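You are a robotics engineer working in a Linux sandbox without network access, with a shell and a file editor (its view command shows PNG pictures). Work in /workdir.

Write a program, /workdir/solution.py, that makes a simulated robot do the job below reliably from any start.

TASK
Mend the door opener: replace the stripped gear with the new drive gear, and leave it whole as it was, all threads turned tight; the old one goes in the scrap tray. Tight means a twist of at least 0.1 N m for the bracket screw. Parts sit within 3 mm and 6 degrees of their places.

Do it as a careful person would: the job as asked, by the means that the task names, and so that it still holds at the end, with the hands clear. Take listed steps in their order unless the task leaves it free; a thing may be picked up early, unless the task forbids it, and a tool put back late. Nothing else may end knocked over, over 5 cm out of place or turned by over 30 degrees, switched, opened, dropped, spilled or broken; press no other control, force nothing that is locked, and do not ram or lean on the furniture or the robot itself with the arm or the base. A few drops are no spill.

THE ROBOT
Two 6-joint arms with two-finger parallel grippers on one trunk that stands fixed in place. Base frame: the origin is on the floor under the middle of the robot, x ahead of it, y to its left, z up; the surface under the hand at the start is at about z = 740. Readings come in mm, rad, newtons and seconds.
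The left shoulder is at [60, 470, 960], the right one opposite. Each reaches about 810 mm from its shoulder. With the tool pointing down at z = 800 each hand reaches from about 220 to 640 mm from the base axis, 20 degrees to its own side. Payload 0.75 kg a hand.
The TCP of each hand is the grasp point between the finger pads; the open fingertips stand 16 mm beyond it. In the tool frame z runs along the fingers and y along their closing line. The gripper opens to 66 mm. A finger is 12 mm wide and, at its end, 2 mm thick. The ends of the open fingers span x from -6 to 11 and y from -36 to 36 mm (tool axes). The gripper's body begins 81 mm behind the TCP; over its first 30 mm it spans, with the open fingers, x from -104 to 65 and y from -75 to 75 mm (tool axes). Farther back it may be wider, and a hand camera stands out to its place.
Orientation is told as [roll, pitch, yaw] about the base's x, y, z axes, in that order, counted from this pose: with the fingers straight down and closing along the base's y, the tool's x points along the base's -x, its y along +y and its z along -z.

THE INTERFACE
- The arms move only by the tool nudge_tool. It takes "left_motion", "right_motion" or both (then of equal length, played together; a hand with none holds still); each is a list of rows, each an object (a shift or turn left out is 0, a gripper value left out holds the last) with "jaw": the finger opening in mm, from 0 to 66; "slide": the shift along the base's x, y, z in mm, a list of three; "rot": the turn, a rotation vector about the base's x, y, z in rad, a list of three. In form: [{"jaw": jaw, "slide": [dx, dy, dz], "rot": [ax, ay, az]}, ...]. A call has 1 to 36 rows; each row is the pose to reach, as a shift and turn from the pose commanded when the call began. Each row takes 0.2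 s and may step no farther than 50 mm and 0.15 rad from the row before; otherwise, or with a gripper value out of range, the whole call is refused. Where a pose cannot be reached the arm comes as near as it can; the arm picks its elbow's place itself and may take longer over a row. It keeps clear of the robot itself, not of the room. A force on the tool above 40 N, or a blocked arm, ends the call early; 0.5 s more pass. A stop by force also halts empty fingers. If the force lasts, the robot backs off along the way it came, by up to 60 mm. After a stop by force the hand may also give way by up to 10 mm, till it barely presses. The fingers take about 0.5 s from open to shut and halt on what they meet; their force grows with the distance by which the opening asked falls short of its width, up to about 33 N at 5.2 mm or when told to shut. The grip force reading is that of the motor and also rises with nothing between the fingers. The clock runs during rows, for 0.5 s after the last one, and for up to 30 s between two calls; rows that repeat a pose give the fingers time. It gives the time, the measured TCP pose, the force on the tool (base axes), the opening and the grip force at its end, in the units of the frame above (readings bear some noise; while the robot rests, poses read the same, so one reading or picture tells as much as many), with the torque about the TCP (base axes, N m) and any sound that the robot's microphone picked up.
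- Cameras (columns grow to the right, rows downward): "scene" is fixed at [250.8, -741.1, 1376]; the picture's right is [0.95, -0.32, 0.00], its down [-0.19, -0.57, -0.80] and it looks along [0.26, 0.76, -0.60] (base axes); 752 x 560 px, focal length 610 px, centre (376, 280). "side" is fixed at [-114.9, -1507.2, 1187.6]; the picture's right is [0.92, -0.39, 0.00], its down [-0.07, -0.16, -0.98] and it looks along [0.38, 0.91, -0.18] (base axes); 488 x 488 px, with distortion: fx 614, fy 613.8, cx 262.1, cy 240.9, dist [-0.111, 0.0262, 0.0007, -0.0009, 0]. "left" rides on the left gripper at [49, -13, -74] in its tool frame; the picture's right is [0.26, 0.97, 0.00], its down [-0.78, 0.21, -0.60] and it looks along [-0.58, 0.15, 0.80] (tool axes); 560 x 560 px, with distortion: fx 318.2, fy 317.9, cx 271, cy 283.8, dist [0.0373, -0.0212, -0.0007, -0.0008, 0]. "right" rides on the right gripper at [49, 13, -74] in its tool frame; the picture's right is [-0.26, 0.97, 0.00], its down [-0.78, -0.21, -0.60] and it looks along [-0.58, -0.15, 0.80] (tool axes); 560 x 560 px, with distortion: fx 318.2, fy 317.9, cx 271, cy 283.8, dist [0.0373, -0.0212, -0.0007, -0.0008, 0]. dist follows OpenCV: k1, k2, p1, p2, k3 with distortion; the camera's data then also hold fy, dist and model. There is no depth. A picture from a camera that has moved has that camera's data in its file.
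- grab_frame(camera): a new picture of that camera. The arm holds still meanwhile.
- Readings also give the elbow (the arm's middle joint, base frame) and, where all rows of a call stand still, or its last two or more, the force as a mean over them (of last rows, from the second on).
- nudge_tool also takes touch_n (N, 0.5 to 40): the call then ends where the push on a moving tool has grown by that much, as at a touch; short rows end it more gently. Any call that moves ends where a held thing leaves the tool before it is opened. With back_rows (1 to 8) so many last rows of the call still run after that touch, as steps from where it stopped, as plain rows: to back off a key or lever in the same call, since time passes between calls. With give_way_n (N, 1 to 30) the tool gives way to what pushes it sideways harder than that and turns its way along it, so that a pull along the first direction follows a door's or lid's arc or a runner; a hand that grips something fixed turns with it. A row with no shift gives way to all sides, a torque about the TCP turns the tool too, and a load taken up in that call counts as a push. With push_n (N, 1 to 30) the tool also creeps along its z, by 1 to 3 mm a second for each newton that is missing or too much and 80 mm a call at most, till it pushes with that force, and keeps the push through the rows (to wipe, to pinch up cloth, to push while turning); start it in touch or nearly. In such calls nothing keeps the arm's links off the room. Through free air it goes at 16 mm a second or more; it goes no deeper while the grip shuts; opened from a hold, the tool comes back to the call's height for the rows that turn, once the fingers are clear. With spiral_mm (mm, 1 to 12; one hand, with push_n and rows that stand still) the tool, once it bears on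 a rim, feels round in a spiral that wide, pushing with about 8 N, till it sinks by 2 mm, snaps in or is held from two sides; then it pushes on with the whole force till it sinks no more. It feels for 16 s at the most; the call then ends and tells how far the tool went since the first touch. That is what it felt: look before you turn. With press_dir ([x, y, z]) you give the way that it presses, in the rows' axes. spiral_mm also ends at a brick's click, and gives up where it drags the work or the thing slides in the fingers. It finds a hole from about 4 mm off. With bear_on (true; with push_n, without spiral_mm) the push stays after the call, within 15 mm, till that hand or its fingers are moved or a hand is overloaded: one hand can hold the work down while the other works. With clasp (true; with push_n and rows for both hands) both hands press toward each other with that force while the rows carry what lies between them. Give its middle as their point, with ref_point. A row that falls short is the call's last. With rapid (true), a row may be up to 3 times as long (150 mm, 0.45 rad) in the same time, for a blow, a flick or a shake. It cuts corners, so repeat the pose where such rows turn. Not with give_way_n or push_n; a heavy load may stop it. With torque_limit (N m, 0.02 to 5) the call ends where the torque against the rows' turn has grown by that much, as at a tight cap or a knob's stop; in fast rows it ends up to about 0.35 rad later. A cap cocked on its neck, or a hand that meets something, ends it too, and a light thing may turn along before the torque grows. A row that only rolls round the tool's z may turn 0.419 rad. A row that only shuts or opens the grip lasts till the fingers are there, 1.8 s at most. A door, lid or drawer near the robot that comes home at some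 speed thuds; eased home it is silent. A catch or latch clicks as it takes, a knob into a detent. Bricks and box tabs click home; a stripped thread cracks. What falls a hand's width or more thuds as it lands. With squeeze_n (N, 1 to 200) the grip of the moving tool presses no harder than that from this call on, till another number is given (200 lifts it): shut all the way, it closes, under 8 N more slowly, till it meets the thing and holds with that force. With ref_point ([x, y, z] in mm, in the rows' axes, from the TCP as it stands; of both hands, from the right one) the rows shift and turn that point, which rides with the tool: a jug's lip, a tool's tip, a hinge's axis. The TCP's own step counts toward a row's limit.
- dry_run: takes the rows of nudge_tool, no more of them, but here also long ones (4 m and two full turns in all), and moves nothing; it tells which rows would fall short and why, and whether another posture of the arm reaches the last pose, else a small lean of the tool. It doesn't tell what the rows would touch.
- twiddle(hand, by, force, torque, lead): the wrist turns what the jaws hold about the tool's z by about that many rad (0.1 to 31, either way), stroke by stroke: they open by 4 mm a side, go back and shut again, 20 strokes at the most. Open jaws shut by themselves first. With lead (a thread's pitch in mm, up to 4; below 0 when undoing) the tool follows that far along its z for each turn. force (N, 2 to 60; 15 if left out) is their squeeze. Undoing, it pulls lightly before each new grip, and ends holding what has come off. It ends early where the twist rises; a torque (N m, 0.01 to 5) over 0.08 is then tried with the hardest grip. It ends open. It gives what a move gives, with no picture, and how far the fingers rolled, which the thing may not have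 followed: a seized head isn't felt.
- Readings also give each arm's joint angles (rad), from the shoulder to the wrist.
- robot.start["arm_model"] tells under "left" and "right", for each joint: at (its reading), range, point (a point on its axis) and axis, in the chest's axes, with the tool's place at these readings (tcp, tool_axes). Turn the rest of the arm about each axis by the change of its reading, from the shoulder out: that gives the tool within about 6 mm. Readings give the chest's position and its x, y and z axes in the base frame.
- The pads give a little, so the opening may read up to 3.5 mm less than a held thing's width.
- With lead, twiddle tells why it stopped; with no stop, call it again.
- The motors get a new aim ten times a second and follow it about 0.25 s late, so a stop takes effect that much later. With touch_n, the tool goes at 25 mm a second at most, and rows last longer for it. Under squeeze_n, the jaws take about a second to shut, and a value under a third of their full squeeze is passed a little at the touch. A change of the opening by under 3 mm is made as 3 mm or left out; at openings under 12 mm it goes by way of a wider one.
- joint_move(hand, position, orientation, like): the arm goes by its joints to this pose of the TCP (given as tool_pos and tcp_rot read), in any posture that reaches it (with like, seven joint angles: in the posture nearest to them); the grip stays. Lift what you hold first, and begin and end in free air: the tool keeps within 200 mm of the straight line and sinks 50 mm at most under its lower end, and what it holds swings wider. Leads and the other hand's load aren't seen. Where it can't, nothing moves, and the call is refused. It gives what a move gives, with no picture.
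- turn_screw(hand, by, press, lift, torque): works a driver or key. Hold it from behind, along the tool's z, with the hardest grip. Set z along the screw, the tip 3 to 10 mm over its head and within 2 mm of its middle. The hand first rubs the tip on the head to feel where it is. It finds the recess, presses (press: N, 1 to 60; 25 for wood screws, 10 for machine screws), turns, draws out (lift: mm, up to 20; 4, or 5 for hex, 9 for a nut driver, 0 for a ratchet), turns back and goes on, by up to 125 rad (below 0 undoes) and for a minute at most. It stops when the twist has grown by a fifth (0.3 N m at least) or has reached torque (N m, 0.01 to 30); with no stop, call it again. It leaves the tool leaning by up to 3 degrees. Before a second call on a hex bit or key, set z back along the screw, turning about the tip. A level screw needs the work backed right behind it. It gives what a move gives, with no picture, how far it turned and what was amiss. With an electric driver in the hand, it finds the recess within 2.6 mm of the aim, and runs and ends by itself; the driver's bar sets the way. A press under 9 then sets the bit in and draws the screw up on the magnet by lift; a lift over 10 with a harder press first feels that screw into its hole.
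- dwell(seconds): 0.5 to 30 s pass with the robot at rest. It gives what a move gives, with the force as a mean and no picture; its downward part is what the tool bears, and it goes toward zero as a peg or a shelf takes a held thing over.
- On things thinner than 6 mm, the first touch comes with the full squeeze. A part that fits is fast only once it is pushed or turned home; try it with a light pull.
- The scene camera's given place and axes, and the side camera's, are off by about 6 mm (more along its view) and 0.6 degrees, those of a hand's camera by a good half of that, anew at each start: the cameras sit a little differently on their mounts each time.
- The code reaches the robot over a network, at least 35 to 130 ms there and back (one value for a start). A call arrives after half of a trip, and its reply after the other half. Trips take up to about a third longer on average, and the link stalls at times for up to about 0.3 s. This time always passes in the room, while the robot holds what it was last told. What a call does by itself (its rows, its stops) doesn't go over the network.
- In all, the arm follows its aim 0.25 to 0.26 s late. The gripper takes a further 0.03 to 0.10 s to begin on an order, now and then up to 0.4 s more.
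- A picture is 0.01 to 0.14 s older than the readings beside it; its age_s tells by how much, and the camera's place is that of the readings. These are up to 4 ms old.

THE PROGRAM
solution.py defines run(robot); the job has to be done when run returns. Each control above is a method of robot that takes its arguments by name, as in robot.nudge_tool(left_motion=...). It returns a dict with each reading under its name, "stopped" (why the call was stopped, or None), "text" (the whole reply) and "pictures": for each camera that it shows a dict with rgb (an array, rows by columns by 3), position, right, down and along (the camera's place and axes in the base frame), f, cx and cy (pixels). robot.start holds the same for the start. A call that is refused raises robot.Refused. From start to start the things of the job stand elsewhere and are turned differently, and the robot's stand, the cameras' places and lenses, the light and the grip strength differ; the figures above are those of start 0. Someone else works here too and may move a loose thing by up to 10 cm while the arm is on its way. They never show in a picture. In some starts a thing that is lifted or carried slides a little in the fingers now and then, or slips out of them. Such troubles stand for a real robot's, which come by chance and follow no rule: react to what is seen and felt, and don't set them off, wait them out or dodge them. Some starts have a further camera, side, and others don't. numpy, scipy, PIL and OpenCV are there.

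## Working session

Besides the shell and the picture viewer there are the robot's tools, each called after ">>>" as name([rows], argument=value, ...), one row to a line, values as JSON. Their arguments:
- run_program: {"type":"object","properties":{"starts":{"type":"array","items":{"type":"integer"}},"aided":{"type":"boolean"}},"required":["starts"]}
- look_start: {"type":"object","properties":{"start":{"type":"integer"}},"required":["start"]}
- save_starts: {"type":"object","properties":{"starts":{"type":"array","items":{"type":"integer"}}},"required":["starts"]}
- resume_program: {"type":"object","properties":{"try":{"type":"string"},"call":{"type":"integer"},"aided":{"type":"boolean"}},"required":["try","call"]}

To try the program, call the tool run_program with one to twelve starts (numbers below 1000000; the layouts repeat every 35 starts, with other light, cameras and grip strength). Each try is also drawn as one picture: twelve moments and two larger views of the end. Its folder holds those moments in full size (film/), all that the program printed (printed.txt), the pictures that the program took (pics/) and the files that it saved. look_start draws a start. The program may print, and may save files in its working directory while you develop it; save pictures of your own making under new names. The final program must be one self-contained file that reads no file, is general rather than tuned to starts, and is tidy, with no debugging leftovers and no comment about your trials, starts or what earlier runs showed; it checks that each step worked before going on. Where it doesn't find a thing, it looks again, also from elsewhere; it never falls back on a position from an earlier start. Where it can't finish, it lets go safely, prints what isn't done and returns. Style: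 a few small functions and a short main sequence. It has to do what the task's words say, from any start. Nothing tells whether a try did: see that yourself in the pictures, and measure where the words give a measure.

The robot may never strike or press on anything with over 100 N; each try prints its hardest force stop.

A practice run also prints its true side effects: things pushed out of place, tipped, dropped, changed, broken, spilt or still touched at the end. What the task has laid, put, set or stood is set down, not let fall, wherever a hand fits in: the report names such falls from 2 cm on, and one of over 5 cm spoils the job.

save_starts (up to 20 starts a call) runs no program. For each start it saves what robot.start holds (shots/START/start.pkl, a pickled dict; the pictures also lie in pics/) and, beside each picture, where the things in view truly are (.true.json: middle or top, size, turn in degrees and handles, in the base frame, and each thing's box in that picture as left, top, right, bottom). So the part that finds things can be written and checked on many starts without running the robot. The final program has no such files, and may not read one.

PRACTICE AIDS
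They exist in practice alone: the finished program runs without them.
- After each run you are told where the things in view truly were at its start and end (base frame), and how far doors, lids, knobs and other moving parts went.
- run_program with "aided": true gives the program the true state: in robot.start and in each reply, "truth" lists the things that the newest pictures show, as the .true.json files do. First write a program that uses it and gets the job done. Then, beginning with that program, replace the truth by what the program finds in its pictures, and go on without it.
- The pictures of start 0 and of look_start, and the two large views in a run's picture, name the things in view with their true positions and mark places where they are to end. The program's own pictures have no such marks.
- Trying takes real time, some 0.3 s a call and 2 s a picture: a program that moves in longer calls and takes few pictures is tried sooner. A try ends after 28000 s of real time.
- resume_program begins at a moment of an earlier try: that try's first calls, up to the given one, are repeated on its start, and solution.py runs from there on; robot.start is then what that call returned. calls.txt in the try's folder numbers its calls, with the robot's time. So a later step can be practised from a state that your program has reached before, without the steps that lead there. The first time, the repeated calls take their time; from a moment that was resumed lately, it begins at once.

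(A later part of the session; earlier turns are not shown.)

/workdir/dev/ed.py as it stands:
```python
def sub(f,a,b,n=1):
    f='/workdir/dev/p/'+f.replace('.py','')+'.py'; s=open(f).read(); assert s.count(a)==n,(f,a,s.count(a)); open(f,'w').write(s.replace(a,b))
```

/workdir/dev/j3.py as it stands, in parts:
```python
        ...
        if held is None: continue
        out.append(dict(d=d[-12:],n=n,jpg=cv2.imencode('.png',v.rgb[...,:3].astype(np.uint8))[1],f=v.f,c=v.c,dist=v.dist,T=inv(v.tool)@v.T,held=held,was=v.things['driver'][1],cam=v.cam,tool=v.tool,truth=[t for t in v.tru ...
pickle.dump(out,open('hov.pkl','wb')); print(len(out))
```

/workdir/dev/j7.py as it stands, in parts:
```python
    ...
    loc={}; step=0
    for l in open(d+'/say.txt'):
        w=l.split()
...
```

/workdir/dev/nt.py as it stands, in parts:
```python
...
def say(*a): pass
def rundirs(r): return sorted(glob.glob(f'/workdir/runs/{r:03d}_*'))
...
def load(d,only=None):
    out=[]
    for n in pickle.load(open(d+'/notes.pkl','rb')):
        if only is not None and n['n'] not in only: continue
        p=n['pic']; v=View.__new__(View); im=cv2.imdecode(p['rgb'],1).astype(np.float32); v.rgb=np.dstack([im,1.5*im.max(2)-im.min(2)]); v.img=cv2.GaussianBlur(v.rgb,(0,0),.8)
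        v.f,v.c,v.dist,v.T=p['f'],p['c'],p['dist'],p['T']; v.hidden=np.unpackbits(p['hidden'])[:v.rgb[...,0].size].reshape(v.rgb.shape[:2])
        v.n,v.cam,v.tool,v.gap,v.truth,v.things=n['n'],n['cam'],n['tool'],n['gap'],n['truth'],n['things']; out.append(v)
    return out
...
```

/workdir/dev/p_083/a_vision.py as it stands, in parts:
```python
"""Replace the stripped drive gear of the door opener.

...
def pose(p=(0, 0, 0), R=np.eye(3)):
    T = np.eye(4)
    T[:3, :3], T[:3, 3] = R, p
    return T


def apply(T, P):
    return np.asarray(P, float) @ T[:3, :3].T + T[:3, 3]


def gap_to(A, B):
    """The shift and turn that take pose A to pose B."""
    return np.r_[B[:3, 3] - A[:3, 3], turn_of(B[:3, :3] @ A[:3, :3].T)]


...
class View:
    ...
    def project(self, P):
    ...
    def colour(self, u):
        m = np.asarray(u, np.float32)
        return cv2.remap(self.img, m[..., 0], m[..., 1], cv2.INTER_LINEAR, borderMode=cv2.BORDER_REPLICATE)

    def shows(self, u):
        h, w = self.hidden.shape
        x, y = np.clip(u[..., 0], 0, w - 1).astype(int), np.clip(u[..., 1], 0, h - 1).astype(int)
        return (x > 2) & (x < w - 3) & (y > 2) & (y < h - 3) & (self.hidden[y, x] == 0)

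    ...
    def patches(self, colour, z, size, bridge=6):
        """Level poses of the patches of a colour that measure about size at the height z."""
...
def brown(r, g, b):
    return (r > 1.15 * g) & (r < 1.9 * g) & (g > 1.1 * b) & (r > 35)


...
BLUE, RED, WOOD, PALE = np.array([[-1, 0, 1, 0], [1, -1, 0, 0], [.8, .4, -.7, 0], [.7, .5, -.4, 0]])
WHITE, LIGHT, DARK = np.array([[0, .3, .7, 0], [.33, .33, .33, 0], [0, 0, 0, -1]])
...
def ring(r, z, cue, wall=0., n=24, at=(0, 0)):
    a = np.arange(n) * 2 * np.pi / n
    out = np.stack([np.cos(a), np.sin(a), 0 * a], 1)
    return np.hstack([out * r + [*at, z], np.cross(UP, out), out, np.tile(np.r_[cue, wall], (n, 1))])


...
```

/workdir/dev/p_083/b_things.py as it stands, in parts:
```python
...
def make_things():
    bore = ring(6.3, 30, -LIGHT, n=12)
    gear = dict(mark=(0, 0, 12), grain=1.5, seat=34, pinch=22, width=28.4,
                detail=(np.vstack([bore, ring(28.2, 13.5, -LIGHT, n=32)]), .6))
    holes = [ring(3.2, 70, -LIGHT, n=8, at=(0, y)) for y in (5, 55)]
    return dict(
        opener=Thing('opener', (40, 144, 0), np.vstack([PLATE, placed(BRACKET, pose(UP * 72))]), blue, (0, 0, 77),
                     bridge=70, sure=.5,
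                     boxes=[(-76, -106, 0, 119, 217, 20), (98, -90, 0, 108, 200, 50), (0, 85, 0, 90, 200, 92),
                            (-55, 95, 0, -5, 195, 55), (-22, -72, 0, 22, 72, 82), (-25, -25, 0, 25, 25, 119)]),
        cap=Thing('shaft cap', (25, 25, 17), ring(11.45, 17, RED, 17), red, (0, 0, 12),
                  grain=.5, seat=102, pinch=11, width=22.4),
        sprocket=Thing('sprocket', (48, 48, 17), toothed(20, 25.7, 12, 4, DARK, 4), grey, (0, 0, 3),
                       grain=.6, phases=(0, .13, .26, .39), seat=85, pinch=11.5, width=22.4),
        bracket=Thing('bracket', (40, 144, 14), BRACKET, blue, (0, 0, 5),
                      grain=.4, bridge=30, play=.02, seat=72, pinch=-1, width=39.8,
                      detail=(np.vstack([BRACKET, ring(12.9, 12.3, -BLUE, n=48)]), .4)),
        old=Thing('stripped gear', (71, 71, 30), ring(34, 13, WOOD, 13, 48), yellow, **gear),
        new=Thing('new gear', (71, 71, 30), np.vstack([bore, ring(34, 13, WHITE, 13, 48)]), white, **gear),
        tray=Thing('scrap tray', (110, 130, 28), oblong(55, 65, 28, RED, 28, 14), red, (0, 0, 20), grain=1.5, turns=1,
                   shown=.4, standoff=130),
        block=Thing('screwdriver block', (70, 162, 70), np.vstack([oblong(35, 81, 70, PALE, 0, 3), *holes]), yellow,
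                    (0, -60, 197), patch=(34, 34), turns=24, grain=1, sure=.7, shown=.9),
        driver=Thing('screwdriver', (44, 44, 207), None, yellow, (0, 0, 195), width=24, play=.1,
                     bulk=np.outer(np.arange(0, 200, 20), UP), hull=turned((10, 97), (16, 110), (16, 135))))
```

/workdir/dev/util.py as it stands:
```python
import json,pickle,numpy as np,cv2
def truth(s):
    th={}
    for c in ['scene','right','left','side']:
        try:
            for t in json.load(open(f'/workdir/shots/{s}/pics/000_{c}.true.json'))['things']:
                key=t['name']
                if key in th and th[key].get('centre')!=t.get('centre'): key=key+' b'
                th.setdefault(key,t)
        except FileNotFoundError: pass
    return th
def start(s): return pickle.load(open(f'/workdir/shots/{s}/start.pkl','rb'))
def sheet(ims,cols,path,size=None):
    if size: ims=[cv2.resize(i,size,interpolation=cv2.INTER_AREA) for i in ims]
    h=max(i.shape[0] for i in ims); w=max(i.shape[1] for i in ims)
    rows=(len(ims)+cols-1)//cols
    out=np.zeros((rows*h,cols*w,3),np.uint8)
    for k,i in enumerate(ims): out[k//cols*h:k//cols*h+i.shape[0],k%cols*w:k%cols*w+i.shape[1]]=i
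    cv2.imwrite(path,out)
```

```bash
cd /workdir/dev; python3 - <<'E'
import numpy as np
np.set_printoptions(precision=2,suppress=True,linewidth=200)
R=np.load('loc.npy')
print(R[R[:,7]<np.minimum(.42+.03*R[:,5],.75)])
print(R[R[:,2]==0][:,[3,5,7]].min(0), np.percentile(R[R[:,2]==0][:,7],[0,1,5,50]))
print(R[(R[:,2]>0)&(R[:,5]>7)])
E
```

```text
[[366.   375.     7.     0.29 264.95   5.71   0.62   0.57   1.02]
 [368.    88.     2.     0.63 208.71   3.24   0.07   0.47   0.37]
 [372.    42.     1.     0.42 112.94   2.49   0.16   0.47   0.55]
 [378.   819.    14.     0.35 163.13   4.7    0.41   0.5    2.16]
 [380.   821.    14.     0.56   5.44   9.03   0.52   0.63   0.56]
 [385.    45.     1.     0.47 112.89   1.73   0.19   0.47   0.67]
 [385.   522.     8.     0.38 171.26   1.76   0.22   0.46   0.75]
 [385.   421.     8.     0.35 174.76   2.96   0.32   0.49   1.07]
 [396.    45.     1.     0.48 111.38   3.44   0.31   0.48   0.57]
 [397.   852.    13.     0.24 357.14  12.75   2.09   0.68   2.52]
 [399.   426.     4.     0.38  59.56   1.25   0.23   0.45   0.3 ]
 [403.    85.     1.     0.51 110.58   1.74   0.11   0.46   0.89]]
[0.16 0.32 0.81] [0.81 0.85 0.86 0.94]
[[380.   821.    14.     0.56   5.44   9.03   0.52   0.63   0.56]
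 [384.   874.    13.     0.39 135.19   7.13   0.33   0.9    1.86]
 [384.   928.    13.     0.41 134.49   7.19   0.47   0.89   1.91]
 [392.   853.    14.     0.51   5.5    7.07   0.4    0.66   0.46]
 [397.   852.    13.     0.24 357.14  12.75   2.09   0.68   2.52]
 [397.   885.    13.     0.4   99.48  14.29   1.77   0.88   1.44]]
```

```bash
cd /workdir/dev; python3 - <<'E'
from ed import sub
sub('c_arm','''        if good < min(.42 + .015 * norm((target - tool)[:3, 3]), .75):
''','''        if good < min(.42 + norm(gap_to(tool, target) * np.repeat([.015, 8], 3)), .75):
''')
E
cat > j8.py <<'E'
from nt import *
def y3(r,g,b): return (g > .76 * r) & ((b < .55 * g)|(g>.9*r)&(b<.72*g)) & (r > 80)
def rel(k1,k2):
    def y(r,g,b):
        m=brown(r,g,b); R,G,B=(np.median(c[m]) for c in (r,g,b))
        return (g/G>k1*r/R)&(b/B<k2*g/G)&(r>80)
    return y
def y5(r,g,b): return (g > .72 * r) & (b < np.minimum(g * g / (r + 1) * .72, .72*g)) & (r > 80)
def y6(r,g,b): return (g > .7 * r) & (b * r < .7 * g * g) & (r > 80)
def y7(r,g,b): return (g > .7 * r) & (b * r < .77 * g * g) & (r > 80)
Y=(y3,rel(1.0,.75),rel(1.03,.8),rel(1.05,.85),y6,y7); res={'scene':[], 'hand':[]}
def score(v,p):
    out=[]
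    for y in Y:
        Ps=list(v.patches(y,937,(34,34)))
        e=min((norm(P[:2,3]-p[:2]) for P in Ps),default=99); out.append(min(e,99))
    return out
for r in (57,59,68,72,79,80,81,82,83):
  for d in rundirs(r):
    L=[l.split() for l in open(d+'/say.txt')]
    ns={12}|{int(w[0]) for w in L if len(w)>2 and w[2]=='driver' and w[0].isdigit()}
    for v in load(d,ns):
        t=[t for t in v.truth or [] if t['name']=='cross screwdriver']
        if not t: continue
        p=np.array(t[0]['centre']); 
        if not v.shows(v.project(np.r_[p[:2],937])): continue
        s=score(v,p); res['scene' if v.cam=='scene' else 'hand'].append(s)
        if max(s)>(30 if v.cam=='scene' else 15): print(d[-12:],v.n,v.cam,np.round(s))
for k,a in res.items(): a=np.array(a); print(k,len(a),(a<30).mean(0),np.median(a,0))
E
python3 j8.py 2>&1 | tail -50
```

```text
079_start358 12 scene [18. 99. 18. 19. 18. 18.]
079_start359 12 scene [11. 99. 99. 99. 11. 11.]
079_start360 12 scene [ 8. 99.  8.  8.  8.  8.]
079_start361 721 right [15. 15. 14. 13. 15. 14.]
079_start361 862 right [22. 22. 21. 20. 22. 22.]
080_start363 12 scene [99 99 99 99 99 99]
080_start363 847 right [20. 19. 20. 21. 18. 18.]
080_start364 12 scene [33. 30. 30. 34. 34. 99.]
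080_start368 12 scene [ 4.  3.  6. 10.  5. 99.]
080_start369 12 scene [27. 24. 31. 32. 27. 28.]
080_start370 12 scene [33. 30. 32. 36. 33. 34.]
080_start371 802 right [17. 17. 18. 19. 18. 18.]
080_start371 907 right [17. 17. 18. 18. 17. 17.]
080_start372 12 scene [31. 29. 38. 42. 99. 99.]
081_start369 12 scene [27. 24. 31. 32. 27. 28.]
081_start369 739 right [20. 18. 19. 21. 19. 18.]
081_start369 851 right [24. 23. 23. 23. 23. 23.]
081_start375 860 right [18. 17. 18. 20. 18. 19.]
081_start376 12 scene [33. 24. 26. 28. 30. 32.]
081_start377 12 scene [15. 13. 24. 24. 19. 99.]
081_start381 12 scene [99 99 99 99 99 99]
081_start382 12 scene [99 99 99 99 99 99]
081_start383 12 scene [99 99 99 99 99 99]
081_start383 755 right [18. 20. 19. 18. 18. 18.]
081_start383 895 right [14. 15. 14. 13. 13. 13.]
081_start384 12 scene [13.  9. 13. 15. 16. 99.]
081_start384 684 right [22. 19. 19. 20. 19. 19.]
082_start384 12 scene [12.  9. 13. 15. 16. 99.]
082_start384 713 right [20. 16. 18. 18. 18. 18.]
082_start384 796 right [15. 12. 12. 15. 14. 14.]
082_start386 12 scene [11. 99. 99. 99. 10. 10.]
082_start386 761 right [15. 14. 15. 18. 15. 16.]
082_start388 865 right [15. 14. 15. 16. 15. 16.]
082_start390 12 scene [31. 32. 29. 27. 30. 27.]
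082_start390 796 right [15. 15. 15. 15. 15. 15.]
082_start395 12 scene [34. 36. 34. 33. 34. 33.]
082_start395 723 right [20. 20. 19. 19. 20. 20.]
082_start395 846 right [18. 18. 18. 18. 18. 19.]
083_start391 821 right [18. 18. 18. 18. 17. 18.]
083_start397 12 scene [26. 29. 26. 26. 25. 96.]
083_start397 712 right [15. 15. 14. 14. 14. 14.]
083_start397 910 right [13. 16. 14. 13. 13. 13.]
083_start398 726 right [99. 13. 15. 15. 15. 15.]
083_start399 12 scene [ 8.  6.  8. 12. 10. 99.]
083_start400 12 scene [17. 27. 23. 21. 99. 99.]
083_start402 12 scene [99 99 99 99 99 99]
083_start403 12 scene [99 99 99 99 99 99]
083_start403 825 right [13. 13. 13. 16. 14. 14.]
scene 87 [0.77 0.7  0.71 0.71 0.77 0.69] [15.81 21.26 19.46 20.1  16.4  19.21]
hand 186 [0.99 0.98 0.99 0.99 0.99 0.97] [10.44 10.37 10.44 10.37 10.25 11.18]
```

```bash
cd /workdir/dev; sed -i 's/^Y=.*; res=/def y8(r,g,b): return (g > .7 * r) \& (b * r < .66 * g * g) \& (r > 80)\ndef y9(r,g,b): return (g > .72 * r) \& (b * r < .7 * g * g) \& (r > 80)\nY=(y3,y6,y8,y9); res=/; s/if max(s)>(30 if v.cam==.scene. else 15)/if max(s)>60 and (min(s)<60 or v.cam!="scene")/' j8.py; python3 j8.py
```

```text
080_start372 12 scene [31. 99. 30. 99.]
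083_start398 726 right [99. 15. 14. 15.]
083_start400 12 scene [17. 99. 15. 16.]
scene 87 [0.77 0.77 0.79 0.78] [15.81 16.4  16.12 16.12]
hand 186 [0.99 0.99 0.99 0.99] [10.44 10.25 10.25 10.25]
```

```bash
cd /workdir/dev; cat > j9.py <<'E'
from nt import *
def y3(r,g,b): return (g > .76 * r) & ((b < .55 * g)|(g>.9*r)&(b<.72*g)) & (r > 80)
def y8(r,g,b): return (g > .7 * r) & (b * r < .66 * g * g) & (r > 80)
def c1(r,g,b): return (g > .8 * r) & (b < .8 * g) & (r > 80)
def c2(r,g,b): return (g > .7 * r) & (b * r < .85 * g * g) & (r > 80)
def c3(r,g,b): return (g > .7 * r) & (b * r < .92 * g * g) & (r > 80)
def rel(k1):
    def y(r,g,b):
        m=brown(r,g,b); R,G,B=(np.median(c[m]) for c in (r,g,b))
        return (g/G>k1*r/R)&(b/B<1.12*g/G)&(g>1.1*G)
    return y
Y=(y3,y8,c1,c2,c3,rel(1.08),rel(1.12)); res=[]; cols=[]
for r in (79,80,81,82,83):
  for d in rundirs(r):
    L=[l.split() for l in open(d+'/say.txt')]
    ns={int(w[0]) for w in L if len(w)>3 and w[2]=='spot' and w[3]=='stripped'}
    for v in load(d,ns):
        t=[t for t in v.truth or [] if t['name']=='stripped gear']
        if not t: continue
        p=np.array(t[0]['centre'],float); p[2]-=3
        c=np.median(v.colour(v.project(apply(pose(p),ring(22,0,LIGHT)[:,:3]))[None])[0,:,:3],0); cols.append(c)
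        res.append([min((norm(P[:2,3]-p[:2]) for P in v.patches(y,p[2],(71,71))),default=99) for y in Y])
res=np.array(res); print(len(res),(res<20).mean(0)); c=np.array(cols); print(np.percentile(c[:,1]/c[:,0],[0,10,50,90,100]),np.percentile(c[:,2]/c[:,1],[0,10,50,90,100]),np.percentile(c[:,2]*c[:,0]/c[:,1]**2,[0,10,50,90,100]))
E
python3 j9.py
```

```text
57 [0.09 0.   0.89 0.98 0.98 0.96 0.81]
[0.78 0.81 0.85 0.9  0.95] [0.59 0.61 0.65 0.72 0.76] [0.69 0.73 0.77 0.8  0.88]
```

```bash
cd /workdir/dev; python3 - <<'E'
from ed import sub
sub('a_vision','''    return (g > .76 * r) & (b < np.where(g > .9 * r, .72, .55) * g) & (r > 80)
''','''    return cream(r, g, b) & (b * r < .66 * g * g)
''')
sub('a_vision','''def yellow(r, g, b):''','''def cream(r, g, b):
    return (g > .7 * r) & (b * r < .9 * g * g) & (r > 80)


def yellow(r, g, b):''')
sub('b_things','''ring(34, 13, WOOD, 13, 48), yellow, **gear)''','''ring(34, 13, WOOD, 13, 48), cream, **gear)''')
E
python3 mp.py from=83:402:13; python3 mp.py from=83:397:11 out=/tmp/a.py;  python3 mp.py from=83:404:11 out=/tmp/b.py; cat mp.py
```

```text
resume 083_start402 call 816
resume 083_start397 call 706
resume 083_start404 call 738
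"""mp.py [last=N] [from=RUN:START:STEP|cCALL] [x=extra] [final] [only=0,1,2] [drop=STEP,ROWMIN,ROWMAX,SEED,ZMIN]"""
import zlib,sys,pickle,base64,glob,re
o=dict(a.split('=') if '=' in a else (a,1) for a in sys.argv[1:]); state=None
src='\n\n'.join(open(f).read().rstrip('\n')+'\n' for f in sorted(glob.glob('/workdir/dev/p/[a-y]_*.py')))
if 'final' in o:
    src=''.join(l for l in src.splitlines(True) if not l.rstrip().endswith('#D'))+'\n\n'+open('/workdir/dev/p/z_run.py').read()
else:
    if 'from' in o:
        r,st,k=o['from'].split(':'); d=glob.glob(f'/workdir/runs/{int(r):03d}_start{st}')[0]
        n,s=[(n,s) for n,s in pickle.load(open(d+'/states.pkl','rb')).items() if (n==int(k[1:]) if k[0]=='c' else pickle.loads(zlib.decompress(s))[0]==int(k))][0]
        state=base64.b64encode(s if k[0]!='c' and 'step' not in o else zlib.compress(pickle.dumps((int(o.get('step',-1)),*pickle.loads(zlib.decompress(s))[1:])))).decode(); print('resume',d.split('/')[-1],'call',n)
    if 'x' in o: src+='\n\n'+open(f"/workdir/dev/{o['x']}.py").read()
    src+=open('/workdir/dev/p/harness.py').read()+f"\nSTATE = {state!r}\nLAST = {o.get('last',99)}\nONLY = [{o.get('only','')}]\nDROP = [{o.get('drop','')}]\n"
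open(o.get('out','/workdir/solution.py'),'w').write(src); compile(src,'s','exec')
```

>>> resume_program(try="083_start402", call=816, aided=true)

```text
start 402: the program ran to its end; ended at 1560 s after 112 calls; force stops 0; side effects: none; picture: runs/084_start402/film.png
truly, at the start (base frame, mm): new drive gear middle [431.0, 427.0, 755.0], turned 90.0 degrees; bearing bracket middle [400.0, 60.0, 818.0], turned -90.0 degrees; chain sprocket middle [400.0, 60.0, 833.0], turned -90.0 degrees; bracket screw middle [400.0, 118.0, 811.0], turned -90.0 degrees; bracket screw middle [400.0, 2.0, 811.0], turned -90.0 degrees; shaft cap middle [400.0, 60.0, 851.0], turned -90.0 degrees; stripped gear middle [400.0, 60.0, 789.0], turned -90.0 degrees; scrap tray inside top [552.0, -148.0, 744.0], turned -28.0 degrees; cross screwdriver middle [362.0, -322.0, 848.0], turned -135.0 degrees; screw block middle [388.0, -264.0, 775.0], turned -117.0 degrees; leaflet middle [754.0, 196.0, 873.0], turned -94.0 degrees; scrap tray middle [552.0, -148.0, 754.0], turned -118.0 degrees
truly, at the end (base frame, mm): new drive gear middle [400.0, 60.0, 789.0], turned 11.0 degrees; bearing bracket middle [400.0, 60.0, 818.0], turned -91.0 degrees; chain sprocket middle [400.0, 60.0, 833.0], turned -87.0 degrees; bracket screw middle [400.0, 118.0, 811.0], turned -125.0 degrees; shaft cap middle [400.0, 60.0, 851.0], turned -108.0 degrees; stripped gear middle [557.0, -141.0, 759.0], turned -94.0 degrees; scrap tray inside top [552.0, -148.0, 744.0], turned -28.0 degrees; cross screwdriver middle [356.0, -323.0, 848.0], turned -44.0 degrees; screw block middle [389.0, -264.0, 775.0], turned -117.0 degrees
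 928  1560 ## end 17 cpu 4.30
```

```bash
cd /workdir; cp /tmp/a.py solution.py
```

```text
(no output)
```

>>> resume_program(try="083_start397", call=706, aided=true)

```text
start 397: the program ran to its end; ended at 1447 s after 174 calls; force stops 0; side effects: none; picture: runs/085_start397/film.png
truly, at the start (base frame, mm): new drive gear middle [508.0, 221.0, 755.0], turned 101.0 degrees; bearing bracket middle [350.0, 60.0, 818.0], turned -90.0 degrees; chain sprocket middle [350.0, 60.0, 833.0], turned -90.0 degrees; bracket screw middle [350.0, 118.0, 811.0], turned -90.0 degrees; bracket screw middle [350.0, 2.0, 811.0], turned -90.0 degrees; shaft cap middle [350.0, 60.0, 851.0], turned -90.0 degrees; stripped gear middle [350.0, 60.0, 789.0], turned -90.0 degrees; scrap tray inside top [496.0, -139.0, 744.0], turned -2.0 degrees; cross screwdriver middle [341.0, -289.0, 848.0], turned -120.0 degrees; screw block middle [352.0, -227.0, 775.0], turned -102.0 degrees; scrap tray middle [496.0, -139.0, 754.0], turned -92.0 degrees; leaflet middle [714.0, 93.0, 873.0], turned -80.0 degrees
truly, at the end (base frame, mm): new drive gear middle [350.0, 60.0, 789.0], turned 37.0 degrees; bearing bracket middle [351.0, 60.0, 818.0], turned -90.0 degrees; chain sprocket middle [350.0, 60.0, 833.0], turned -91.0 degrees; bracket screw middle [350.0, 118.0, 811.0], turned -156.0 degrees; bracket screw middle [350.0, 2.0, 811.0], turned -140.0 degrees; shaft cap middle [350.0, 60.0, 851.0], turned -91.0 degrees; stripped gear middle [503.0, -139.0, 759.0], turned -98.0 degrees; scrap tray inside top [496.0, -139.0, 744.0], turned -2.0 degrees; cross screwdriver middle [334.0, -291.0, 848.0], turned -43.0 degrees; screw block middle [352.0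, -227.0, 775.0], turned -102.0 degrees
 880  1447 ## end 17 cpu 6.65
```

```bash
cd /workdir; cp /tmp/b.py solution.py
```

```text
(no output)
```

>>> resume_program(try="083_start404", call=738, aided=true)

```text
start 404: the program ran to its end; ended at 1684 s after 240 calls; force stops 0; side effects: none; picture: runs/086_start404/film.png
truly, at the start (base frame, mm): new drive gear middle [603.0, 188.0, 755.0], turned 148.0 degrees; bearing bracket middle [450.0, 60.0, 818.0], turned -90.0 degrees; chain sprocket middle [450.0, 60.0, 833.0], turned -90.0 degrees; bracket screw middle [450.0, 118.0, 811.0], turned -90.0 degrees; bracket screw middle [450.0, 2.0, 811.0], turned -90.0 degrees; shaft cap middle [450.0, 60.0, 851.0], turned -90.0 degrees; stripped gear middle [450.0, 60.0, 789.0], turned -90.0 degrees; scrap tray inside top [586.0, -123.0, 744.0], turned -8.0 degrees; cross screwdriver middle [447.0, -215.0, 848.0], turned -94.0 degrees; screw block middle [428.0, -154.0, 775.0], turned -76.0 degrees; scrap tray middle [586.0, -123.0, 754.0], turned -98.0 degrees
truly, at the end (base frame, mm): new drive gear middle [450.0, 60.0, 789.0], turned 110.0 degrees; bearing bracket middle [450.0, 61.0, 818.0], turned -91.0 degrees; chain sprocket middle [449.0, 60.0, 833.0], turned -81.0 degrees; bracket screw middle [450.0, 118.0, 811.0], turned -154.0 degrees; bracket screw middle [450.0, 2.0, 811.0], turned 125.0 degrees; shaft cap middle [450.0, 60.0, 851.0], turned -81.0 degrees; stripped gear middle [579.0, -114.0, 759.0], turned -67.0 degrees; scrap tray inside top [586.0, -123.0, 744.0], turned -8.0 degrees; cross screwdriver middle [440.0, -218.0, 848.0], turned -23.0 degrees; screw block middle [428.0, -154.0, 775.0], turned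 -76.0 degrees
 978  1684 ## end 17 cpu 7.54
```

```bash
cd /workdir/dev; python3 sm.py 84 85 86; grep -h -E 'collar|tip \[|pinpoint|landed|stood' ../runs/085*/say.txt ../runs/086*/say.txt | cut -c1-120 | head -50; python3 mp.py; rm -rf p_087; cp -r p p_087
```

```text
084_start402 ## end 17 rocks 13:1 sweeps 0
085_start397 ## end 17 rocks  sweeps 2
086_start404 ## end 17 rocks  sweeps 4
 723  1192 collar 0.14 8.25 [ 60.37   0.   127.28]
 723  1192 tip [ 57.2   -2.21 128.79] [353.67  11.44 825.28]
 723  1192 pinpoint [-0.14  0.06 -0.  ] 0.87
 729  1200     landed [-0.07  0.15 -0.32] [-1.  -1.3  0.6] 4
 750  1232 collar 0.15 0 [ 58.36  -2.21 128.24]
 750  1232 tip [ 57.91  -1.13 128.47] [350.53   8.74 838.04]
 757  1241 pinpoint [-0.31  0.37 -0.  ] 1.00
 767  1253     landed [ 0.17  0.45 -0.21] [-4.9 -8.9 -0.2] 8
 794  1296 collar 0.16 -5.25 [ 53.44  -1.08 124.75]
 794  1296 tip [ 55.84   0.77 123.65] [ 317.38 -302.56  841.38]
 794  1296 pinpoint [-0.08  0.35  0.  ] 1.00
 800  1304     landed [-1.06 -0.88 -5.86] [-2.8 -2.1  0.7] 4
 805  1314 stood [1.67 0.31 0.25] [-1.6 -2.   9.7]
 834  1362     landed [-0.19  0.91 -5.63] [-1.9  3.5  0. ] 3
 870  1429     landed [ 0.6  -0.95 -0.56] [-1.9  3.   1.1] 5
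 753  1305 collar 0.14 9.75 [ 60.79   0.   128.18]
 753  1305 tip [ 56.47   0.23 130.24] [453.94  -7.45 824.41]
 753  1305 pinpoint [0.13 0.02 0.  ] 0.75
 757  1311     landed [-0.16  0.53 -0.9 ] [-10.5 -10.7  -1.6] 2
 782  1353 collar 0.13 0 [ 55.3    0.23 130.76]
 782  1353 tip [ 53.98   0.98 131.33] [451.03  -8.6  837.45]
 782  1353 pinpoint [ 0.18 -0.03  0.  ] 1.00
 786  1359     landed [ 0.26 -0.36 -0.98] [-8.7 -9.  -1.6] 2
 807  1394 collar 0.13 0 [ 53.42   0.98 131.57]
 807  1394 tip [ 52.91   1.1  131.78] [452.64  -8.53 839.28]
 813  1404 pinpoint [ 0.04  0.01 -0.  ] 1.00
 821  1415     landed [ 0.15 -0.34 -0.7 ] [3.5 4.8 1.9] 6
 849  1462 collar 0.13 0 [ 50.55   1.1  132.74]
 849  1462 tip [ 48.97   1.63 133.35] [452.52  -7.37 842.38]
 854  1469 pinpoint [ 0.04 -0.02  0.  ] 1.00
 861  1479     landed [ 0.28  0.89 -0.82] [0.6 1.1 2. ] 5
 886  1520 collar 0.12 0 [ 47.3    1.63 133.97]
 886  1520 tip [ 47.23   1.03 134.  ] [ 421.88 -209.85  843.06]
 886  1520 pinpoint [ 0.04 -0.25 -0.  ] 1.00
 891  1528     landed [-1.39  0.09 -5.67] [-3.9 -3.4 -0.9] 3
 897  1539 stood [ 1.27  0.9  -2.44] [-1.   0.5  6.4]
 930  1594     landed [-0.31  0.4  -3.38] [-5.1  5.2 -0.8] 6
 968  1665     landed [ 0.31  0.61 -1.51] [-2.9  2.6  2. ] 6
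```

>>> run_program(starts=[406,407,408,409,410,411,413,414,415,416,417,418], aided=true)

```text
start 406: the program ran to its end; ended at 1531 s after 924 calls; force stops 0; side effects: none; picture: runs/087_start406/film.png
truly, at the start (base frame, mm): new drive gear middle [539.0, 358.0, 755.0], turned -81.0 degrees; bearing bracket middle [400.0, 10.0, 818.0], turned -90.0 degrees; chain sprocket middle [400.0, 10.0, 833.0], turned -90.0 degrees; bracket screw middle [400.0, 68.0, 811.0], turned -90.0 degrees; bracket screw middle [400.0, -48.0, 811.0], turned -90.0 degrees; shaft cap middle [400.0, 10.0, 851.0], turned -90.0 degrees; stripped gear middle [400.0, 10.0, 789.0], turned -90.0 degrees; scrap tray inside top [523.0, -210.0, 744.0], turned 20.0 degrees; cross screwdriver middle [318.0, -380.0, 848.0], turned -126.0 degrees; screw block middle [335.0, -319.0, 775.0], turned -108.0 degrees; scrap tray middle [523.0, -210.0, 754.0], turned -70.0 degrees
truly, at the end (base frame, mm): new drive gear middle [400.0, 10.0, 789.0], turned -163.0 degrees; bearing bracket middle [399.0, 10.0, 818.0], turned -91.0 degrees; chain sprocket middle [400.0, 9.0, 833.0], turned -90.0 degrees; bracket screw middle [400.0, 68.0, 811.0], turned -132.0 degrees; bracket screw middle [400.0, -48.0, 811.0], turned -140.0 degrees; shaft cap middle [400.0, 10.0, 851.0], turned 18.0 degrees; stripped gear middle [526.0, -212.0, 759.0], turned -157.0 degrees; scrap tray inside top [523.0, -210.0, 744.0], turned 20.0 degrees; cross screwdriver middle [312.0, -380.0, 848.0], turned -53.0 degrees; screw block middle [335.0, -320.0, 775.0], turned -108.0 degrees; scrap tray middle [523.0, -210.0, 754.0], turned -70.0 degrees
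 924  1530 ## end 17 cpu 31.23

start 407: the program ran to its end; ended at 1551 s after 966 calls; force stops 1, the hardest at 40 N; side effects: none; picture: runs/087_start407/film.png
truly, at the start (base frame, mm): new drive gear middle [487.0, 181.0, 755.0], turned -106.0 degrees; bearing bracket middle [450.0, -140.0, 818.0], turned -90.0 degrees; chain sprocket middle [450.0, -140.0, 833.0], turned -90.0 degrees; bracket screw middle [450.0, -82.0, 811.0], turned -90.0 degrees; bracket screw middle [450.0, -198.0, 811.0], turned -90.0 degrees; shaft cap middle [450.0, -140.0, 851.0], turned -90.0 degrees; stripped gear middle [450.0, -140.0, 789.0], turned -90.0 degrees; scrap tray inside top [562.0, -351.0, 744.0], turned -17.0 degrees; cross screwdriver middle [384.0, -501.0, 848.0], turned -78.0 degrees; screw block middle [349.0, -447.0, 775.0], turned -60.0 degrees; scrap tray middle [562.0, -351.0, 754.0], turned -107.0 degrees
truly, at the end (base frame, mm): new drive gear middle [450.0, -140.0, 789.0], turned 166.0 degrees; bearing bracket middle [450.0, -140.0, 818.0], turned -91.0 degrees; chain sprocket middle [450.0, -140.0, 833.0], turned -101.0 degrees; bracket screw middle [450.0, -82.0, 811.0], turned -145.0 degrees; bracket screw middle [450.0, -198.0, 811.0], turned 164.0 degrees; shaft cap middle [450.0, -140.0, 851.0], turned -93.0 degrees; stripped gear middle [565.0, -347.0, 759.0], turned -76.0 degrees; scrap tray inside top [562.0, -351.0, 744.0], turned -17.0 degrees; cross screwdriver middle [377.0, -504.0, 848.0], turned -25.0 degrees; screw block middle [347.0, -448.0, 775.0], turned -59.0 degrees; scrap tray middle [562.0, -351.0, 754.0], turned -107.0 degrees
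 966  1551 ## end 17 cpu 28.95

start 408: the program ran to its end; ended at 1575 s after 911 calls; force stops 0; side effects: none; picture: runs/087_start408/film.png
truly, at the start (base frame, mm): new drive gear middle [505.0, 149.0, 755.0], turned 157.0 degrees; bearing bracket middle [350.0, -40.0, 818.0], turned -90.0 degrees; chain sprocket middle [350.0, -40.0, 833.0], turned -90.0 degrees; bracket screw middle [350.0, 18.0, 811.0], turned -90.0 degrees; bracket screw middle [350.0, -98.0, 811.0], turned -90.0 degrees; shaft cap middle [350.0, -40.0, 851.0], turned -90.0 degrees; stripped gear middle [350.0, -40.0, 789.0], turned -90.0 degrees; scrap tray inside top [496.0, -286.0, 744.0], turned -14.0 degrees; cross screwdriver middle [325.0, -303.0, 848.0], turned -111.0 degrees; screw block middle [325.0, -240.0, 775.0], turned -93.0 degrees; leaflet middle [709.0, -2.0, 873.0], turned -87.0 degrees; scrap tray middle [496.0, -286.0, 754.0], turned -104.0 degrees
truly, at the end (base frame, mm): new drive gear middle [350.0, -41.0, 789.0], turned 118.0 degrees; bearing bracket middle [350.0, -40.0, 818.0], turned -91.0 degrees; chain sprocket middle [350.0, -40.0, 833.0], turned -167.0 degrees; bracket screw middle [350.0, 18.0, 811.0], turned -105.0 degrees; shaft cap middle [350.0, -40.0, 851.0], turned -111.0 degrees; stripped gear middle [497.0, -281.0, 759.0], turned -144.0 degrees; cross screwdriver middle [332.0, -308.0, 848.0], turned -152.0 degrees; screw block middle [336.0, -241.0, 775.0], turned -97.0 degrees; scrap tray middle [496.0, -286.0, 754.0], turned -104.0 degrees
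 911  1575 ## end 17 cpu 33.92

start 409: the program ran to its end; ended at 1540 s after 896 calls; force stops 0; side effects: none; picture: runs/087_start409/film.png
truly, at the start (base frame, mm): new drive gear middle [466.0, 219.0, 755.0], turned 119.0 degrees; bearing bracket middle [400.0, -40.0, 818.0], turned -90.0 degrees; chain sprocket middle [400.0, -40.0, 833.0], turned -90.0 degrees; bracket screw middle [400.0, 18.0, 811.0], turned -90.0 degrees; bracket screw middle [400.0, -98.0, 811.0], turned -90.0 degrees; shaft cap middle [400.0, -40.0, 851.0], turned -90.0 degrees; stripped gear middle [400.0, -40.0, 789.0], turned -90.0 degrees; scrap tray inside top [484.0, -276.0, 744.0], turned 28.0 degrees; cross screwdriver middle [350.0, -308.0, 848.0], turned -83.0 degrees; screw block middle [321.0, -252.0, 775.0], turned -65.0 degrees; scrap tray middle [484.0, -276.0, 754.0], turned -62.0 degrees; leaflet middle [695.0, 50.0, 873.0], turned -92.0 degrees
truly, at the end (base frame, mm): new drive gear middle [400.0, -40.0, 789.0], turned 108.0 degrees; bearing bracket middle [400.0, -41.0, 818.0], turned -91.0 degrees; chain sprocket middle [400.0, -40.0, 833.0], turned -93.0 degrees; bracket screw middle [400.0, 18.0, 811.0], turned -145.0 degrees; bracket screw middle [400.0, -98.0, 811.0], turned -179.0 degrees; shaft cap middle [400.0, -40.0, 851.0], turned -92.0 degrees; stripped gear middle [485.0, -276.0, 759.0], turned -160.0 degrees; scrap tray inside top [484.0, -276.0, 744.0], turned 28.0 degrees; cross screwdriver middle [344.0, -310.0, 848.0], turned -28.0 degrees; screw block middle [321.0, -252.0, 775.0], turned -65.0 degrees; scrap tray middle [484.0, -276.0, 754.0], turned -62.0 degrees
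 896  1540 ## end 17 cpu 27.27

start 410: the program ran to its end; ended at 1517 s after 895 calls; force stops 0; side effects: none; picture: runs/087_start410/film.png
truly, at the start (base frame, mm): new drive gear middle [492.0, 149.0, 755.0], turned -155.0 degrees; bearing bracket middle [350.0, -90.0, 818.0], turned -90.0 degrees; chain sprocket middle [350.0, -90.0, 833.0], turned -90.0 degrees; bracket screw middle [350.0, -32.0, 811.0], turned -90.0 degrees; bracket screw middle [350.0, -148.0, 811.0], turned -90.0 degrees; shaft cap middle [350.0, -90.0, 851.0], turned -90.0 degrees; stripped gear middle [350.0, -90.0, 789.0], turned -90.0 degrees; scrap tray inside top [498.0, -344.0, 744.0], turned 18.0 degrees; cross screwdriver middle [307.0, -377.0, 848.0], turned -129.0 degrees; screw block middle [326.0, -316.0, 775.0], turned -111.0 degrees; scrap tray middle [498.0, -344.0, 754.0], turned -72.0 degrees
truly, at the end (base frame, mm): new drive gear middle [350.0, -91.0, 789.0], turned -146.0 degrees; bearing bracket middle [350.0, -90.0, 818.0], turned -89.0 degrees; chain sprocket middle [350.0, -90.0, 833.0], turned -90.0 degrees; bracket screw middle [350.0, -32.0, 811.0], turned -102.0 degrees; bracket screw middle [350.0, -148.0, 811.0], turned 107.0 degrees; shaft cap middle [350.0, -90.0, 851.0], turned -110.0 degrees; stripped gear middle [500.0, -340.0, 759.0], turned -167.0 degrees; scrap tray inside top [498.0, -344.0, 744.0], turned 17.0 degrees; cross screwdriver middle [304.0, -373.0, 848.0], turned -102.0 degrees; screw block middle [326.0, -317.0, 775.0], turned -111.0 degrees; scrap tray middle [498.0, -344.0, 754.0], turned -73.0 degrees
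 895  1517 ## end 17 cpu 30.29

start 411: the program ran to its end; ended at 1222 s after 624 calls; force stops 0; side effects: opn bridge is still touched; picture: runs/087_start411/film.png
truly, at the start (base frame, mm): new drive gear middle [585.0, 292.0, 755.0], turned 28.0 degrees; bearing bracket middle [450.0, 10.0, 818.0], turned -90.0 degrees; chain sprocket middle [450.0, 10.0, 833.0], turned -90.0 degrees; bracket screw middle [450.0, 68.0, 811.0], turned -90.0 degrees; bracket screw middle [450.0, -48.0, 811.0], turned -90.0 degrees; shaft cap middle [450.0, 10.0, 851.0], turned -90.0 degrees; stripped gear middle [450.0, 10.0, 789.0], turned -90.0 degrees; scrap tray inside top [578.0, -189.0, 744.0], turned -7.0 degrees; cross screwdriver middle [398.0, -365.0, 848.0], turned -110.0 degrees; screw block middle [397.0, -301.0, 775.0], turned -92.0 degrees; scrap tray middle [578.0, -189.0, 754.0], turned -97.0 degrees
truly, at the end (base frame, mm): new drive gear middle [450.0, 10.0, 789.0], turned -4.0 degrees; bearing bracket middle [449.0, 8.0, 891.0], turned -88.0 degrees; chain sprocket middle [303.0, -59.0, 748.0], turned -102.0 degrees; bracket screw middle [448.0, 60.0, 915.0], turned -119.0 degrees; bracket screw middle [451.0, -39.0, 854.0], turned -125.0 degrees; shaft cap middle [337.0, 5.0, 748.0], turned -98.0 degrees; stripped gear middle [579.0, -186.0, 759.0], turned -110.0 degrees; scrap tray inside top [578.0, -189.0, 744.0], turned -7.0 degrees; cross screwdriver middle [398.0, -365.0, 848.0], turned -110.0 degrees; scrap tray middle [578.0, -189.0, 754.0], turned -97.0 degrees; screw block middle [397.0, -301.0, 775.0], turned -92.0 degrees; leaflet middle [798.0, 72.0, 873.0], turned -101.0 degrees
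<run_path>.Failed: the bracket does not go down
 624  1222 ## FAILED in 8

start 413: the program ran to its end; ended at 1642 s after 1007 calls; force stops 0; side effects: none; picture: runs/087_start413/film.png
truly, at the start (base frame, mm): new drive gear middle [504.0, 326.0, 755.0], turned -130.0 degrees; bearing bracket middle [450.0, -40.0, 818.0], turned -90.0 degrees; chain sprocket middle [450.0, -40.0, 833.0], turned -90.0 degrees; bracket screw middle [450.0, 18.0, 811.0], turned -90.0 degrees; bracket screw middle [450.0, -98.0, 811.0], turned -90.0 degrees; shaft cap middle [450.0, -40.0, 851.0], turned -90.0 degrees; stripped gear middle [450.0, -40.0, 789.0], turned -90.0 degrees; scrap tray inside top [551.0, -258.0, 744.0], turned 15.0 degrees; cross screwdriver middle [424.0, -420.0, 848.0], turned -81.0 degrees; screw block middle [393.0, -365.0, 775.0], turned -63.0 degrees; scrap tray middle [551.0, -258.0, 754.0], turned -75.0 degrees
truly, at the end (base frame, mm): new drive gear middle [450.0, -40.0, 789.0], turned -165.0 degrees; bearing bracket middle [450.0, -41.0, 818.0], turned -90.0 degrees; chain sprocket middle [450.0, -40.0, 833.0], turned -99.0 degrees; bracket screw middle [450.0, 18.0, 811.0], turned -154.0 degrees; bracket screw middle [450.0, -98.0, 811.0], turned -131.0 degrees; shaft cap middle [450.0, -40.0, 851.0], turned -93.0 degrees; stripped gear middle [555.0, -256.0, 759.0], turned -154.0 degrees; scrap tray inside top [551.0, -258.0, 744.0], turned 15.0 degrees; cross screwdriver middle [424.0, -418.0, 848.0], turned -64.0 degrees; screw block middle [394.0, -365.0, 775.0], turned -62.0 degrees; scrap tray middle [551.0, -258.0, 754.0], turned -75.0 degrees
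1007  1642 ## end 17 cpu 32.21

start 414: the program ran to its end; ended at 1433 s after 876 calls; force stops 1, the hardest at 40 N; side effects: none; picture: runs/087_start414/film.png
truly, at the start (base frame, mm): new drive gear middle [683.0, 300.0, 755.0], turned 117.0 degrees; bearing bracket middle [400.0, 10.0, 818.0], turned -90.0 degrees; chain sprocket middle [400.0, 10.0, 833.0], turned -90.0 degrees; bracket screw middle [400.0, 68.0, 811.0], turned -90.0 degrees; bracket screw middle [400.0, -48.0, 811.0], turned -90.0 degrees; shaft cap middle [400.0, 10.0, 851.0], turned -90.0 degrees; stripped gear middle [400.0, 10.0, 789.0], turned -90.0 degrees; scrap tray inside top [473.0, -228.0, 744.0], turned -1.0 degrees; cross screwdriver middle [302.0, -296.0, 848.0], turned -108.0 degrees; screw block middle [300.0, -233.0, 775.0], turned -90.0 degrees; scrap tray middle [473.0, -228.0, 754.0], turned -91.0 degrees
truly, at the end (base frame, mm): new drive gear middle [400.0, 10.0, 789.0], turned 80.0 degrees; bearing bracket middle [400.0, 10.0, 818.0], turned -91.0 degrees; chain sprocket middle [400.0, 9.0, 833.0], turned -89.0 degrees; bracket screw middle [400.0, 68.0, 811.0], turned -140.0 degrees; shaft cap middle [400.0, 10.0, 851.0], turned -89.0 degrees; stripped gear middle [478.0, -224.0, 759.0], turned -154.0 degrees; scrap tray inside top [473.0, -228.0, 744.0], turned -1.0 degrees; cross screwdriver middle [303.0, -297.0, 848.0], turned -111.0 degrees; screw block middle [300.0, -233.0, 775.0], turned -90.0 degrees; scrap tray middle [473.0, -228.0, 754.0], turned -91.0 degrees
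 876  1433 ## end 17 cpu 27.81

start 415: the program ran to its end; ended at 1397 s after 856 calls; force stops 0; side effects: none; picture: runs/087_start415/film.png
truly, at the start (base frame, mm): new drive gear middle [554.0, 169.0, 755.0], turned -107.0 degrees; bearing bracket middle [400.0, -40.0, 818.0], turned -90.0 degrees; chain sprocket middle [400.0, -40.0, 833.0], turned -90.0 degrees; bracket screw middle [400.0, 18.0, 811.0], turned -90.0 degrees; bracket screw middle [400.0, -98.0, 811.0], turned -90.0 degrees; shaft cap middle [400.0, -40.0, 851.0], turned -90.0 degrees; stripped gear middle [400.0, -40.0, 789.0], turned -90.0 degrees; scrap tray inside top [527.0, -282.0, 744.0], turned -5.0 degrees; cross screwdriver middle [383.0, -379.0, 848.0], turned -74.0 degrees; screw block middle [346.0, -329.0, 775.0], turned -56.0 degrees; scrap tray middle [527.0, -282.0, 754.0], turned -95.0 degrees
truly, at the end (base frame, mm): new drive gear middle [400.0, -40.0, 789.0], turned -53.0 degrees; bearing bracket middle [400.0, -40.0, 818.0], turned -91.0 degrees; chain sprocket middle [400.0, -40.0, 833.0], turned -111.0 degrees; bracket screw middle [400.0, 18.0, 811.0], turned -131.0 degrees; bracket screw middle [400.0, -98.0, 811.0], turned -60.0 degrees; shaft cap middle [400.0, -40.0, 851.0], turned -91.0 degrees; stripped gear middle [530.0, -277.0, 759.0], turned -160.0 degrees; scrap tray inside top [527.0, -282.0, 744.0], turned -5.0 degrees; cross screwdriver middle [378.0, -382.0, 848.0], turned -25.0 degrees; screw block middle [344.0, -331.0, 775.0], turned -54.0 degrees; scrap tray middle [527.0, -282.0, 754.0], turned -95.0 degrees
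 856  1397 ## end 17 cpu 27.10

start 416: the program ran to its end; ended at 1572 s after 887 calls; force stops 0; side effects: none; picture: runs/087_start416/film.png
truly, at the start (base frame, mm): new drive gear middle [530.0, 378.0, 755.0], turned 179.0 degrees; bearing bracket middle [400.0, 10.0, 818.0], turned -90.0 degrees; chain sprocket middle [400.0, 10.0, 833.0], turned -90.0 degrees; bracket screw middle [400.0, 68.0, 811.0], turned -90.0 degrees; bracket screw middle [400.0, -48.0, 811.0], turned -90.0 degrees; shaft cap middle [400.0, 10.0, 851.0], turned -90.0 degrees; stripped gear middle [400.0, 10.0, 789.0], turned -90.0 degrees; scrap tray inside top [429.0, -247.0, 744.0], turned -2.0 degrees; cross screwdriver middle [320.0, -327.0, 848.0], turned -99.0 degrees; screw block middle [307.0, -265.0, 775.0], turned -81.0 degrees; scrap tray middle [429.0, -247.0, 754.0], turned -92.0 degrees
truly, at the end (base frame, mm): new drive gear middle [400.0, 10.0, 789.0], turned 99.0 degrees; bearing bracket middle [400.0, 11.0, 818.0], turned -91.0 degrees; chain sprocket middle [400.0, 10.0, 833.0], turned -89.0 degrees; bracket screw middle [400.0, 68.0, 811.0], turned -138.0 degrees; bracket screw middle [400.0, -48.0, 811.0], turned -68.0 degrees; shaft cap middle [400.0, 10.0, 851.0], turned -111.0 degrees; stripped gear middle [433.0, -244.0, 759.0], turned -134.0 degrees; scrap tray inside top [429.0, -247.0, 744.0], turned -2.0 degrees; cross screwdriver middle [319.0, -331.0, 848.0], turned -117.0 degrees; screw block middle [307.0, -265.0, 775.0], turned -81.0 degrees; scrap tray middle [429.0, -247.0, 754.0], turned -92.0 degrees
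 887  1572 ## end 17 cpu 29.09

start 417: the program ran to its end; ended at 571 s after 349 calls; force stops 0; side effects: none; picture: runs/087_start417/film.png
truly, at the start (base frame, mm): new drive gear middle [612.0, 176.0, 755.0], turned 76.0 degrees; bearing bracket middle [450.0, 60.0, 818.0], turned -90.0 degrees; chain sprocket middle [450.0, 60.0, 833.0], turned -90.0 degrees; bracket screw middle [450.0, 118.0, 811.0], turned -90.0 degrees; bracket screw middle [450.0, 2.0, 811.0], turned -90.0 degrees; shaft cap middle [450.0, 60.0, 851.0], turned -90.0 degrees; stripped gear middle [450.0, 60.0, 789.0], turned -90.0 degrees; scrap tray inside top [674.0, -151.0, 744.0], turned -35.0 degrees; cross screwdriver middle [349.0, -235.0, 848.0], turned -121.0 degrees; screw block middle [360.0, -173.0, 775.0], turned -103.0 degrees; scrap tray middle [674.0, -151.0, 754.0], turned -125.0 degrees
truly, at the end (base frame, mm): new drive gear middle [612.0, 176.0, 755.0], turned 76.0 degrees; bearing bracket middle [299.0, -2.0, 763.0], turned -62.0 degrees; chain sprocket middle [298.0, -3.0, 748.0], turned -106.0 degrees; bracket screw middle [272.0, 49.0, 756.0], turned -49.0 degrees; bracket screw middle [328.0, -53.0, 756.0], turned -118.0 degrees; shaft cap middle [336.0, 57.0, 748.0], turned -100.0 degrees; stripped gear middle [450.0, 60.0, 789.0], turned -90.0 degrees; scrap tray inside top [674.0, -151.0, 744.0], turned -35.0 degrees; screw block middle [360.0, -173.0, 775.0], turned -103.0 degrees; cross screwdriver middle [349.0, -235.0, 848.0], turned -121.0 degrees; scrap tray middle [674.0, -151.0, 754.0], turned -125.0 degrees
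solution.py:950: RuntimeWarning: invalid value encountered in scalar add
  if there < ways[0][0] + min(extra, best[0] - cost, 30):
TypeError: unsupported operand type(s) for -: 'NoneType' and 'float'
 349   571 ## FAILED in 6

start 418: the program ran to its end; ended at 1510 s after 926 calls; force stops 0; side effects: none; picture: runs/087_start418/film.png
truly, at the start (base frame, mm): new drive gear middle [669.0, 333.0, 755.0], turned -54.0 degrees; bearing bracket middle [450.0, 60.0, 818.0], turned -90.0 degrees; chain sprocket middle [450.0, 60.0, 833.0], turned -90.0 degrees; bracket screw middle [450.0, 118.0, 811.0], turned -90.0 degrees; bracket screw middle [450.0, 2.0, 811.0], turned -90.0 degrees; shaft cap middle [450.0, 60.0, 851.0], turned -90.0 degrees; stripped gear middle [450.0, 60.0, 789.0], turned -90.0 degrees; scrap tray inside top [526.0, -141.0, 744.0], turned -33.0 degrees; cross screwdriver middle [385.0, -234.0, 848.0], turned -76.0 degrees; screw block middle [349.0, -182.0, 775.0], turned -58.0 degrees; scrap tray middle [526.0, -141.0, 754.0], turned -123.0 degrees
truly, at the end (base frame, mm): new drive gear middle [450.0, 60.0, 789.0], turned -89.0 degrees; bearing bracket middle [450.0, 61.0, 818.0], turned -91.0 degrees; chain sprocket middle [450.0, 60.0, 833.0], turned -84.0 degrees; bracket screw middle [450.0, 118.0, 811.0], turned -152.0 degrees; bracket screw middle [450.0, 2.0, 811.0], turned 179.0 degrees; shaft cap middle [450.0, 60.0, 851.0], turned -88.0 degrees; stripped gear middle [520.0, -133.0, 759.0], turned -68.0 degrees; scrap tray inside top [526.0, -141.0, 744.0], turned -33.0 degrees; cross screwdriver middle [387.0, -237.0, 848.0], turned -89.0 degrees; screw block middle [349.0, -182.0, 775.0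], turned -58.0 degrees
 926  1510 ## end 17 cpu 34.94
```

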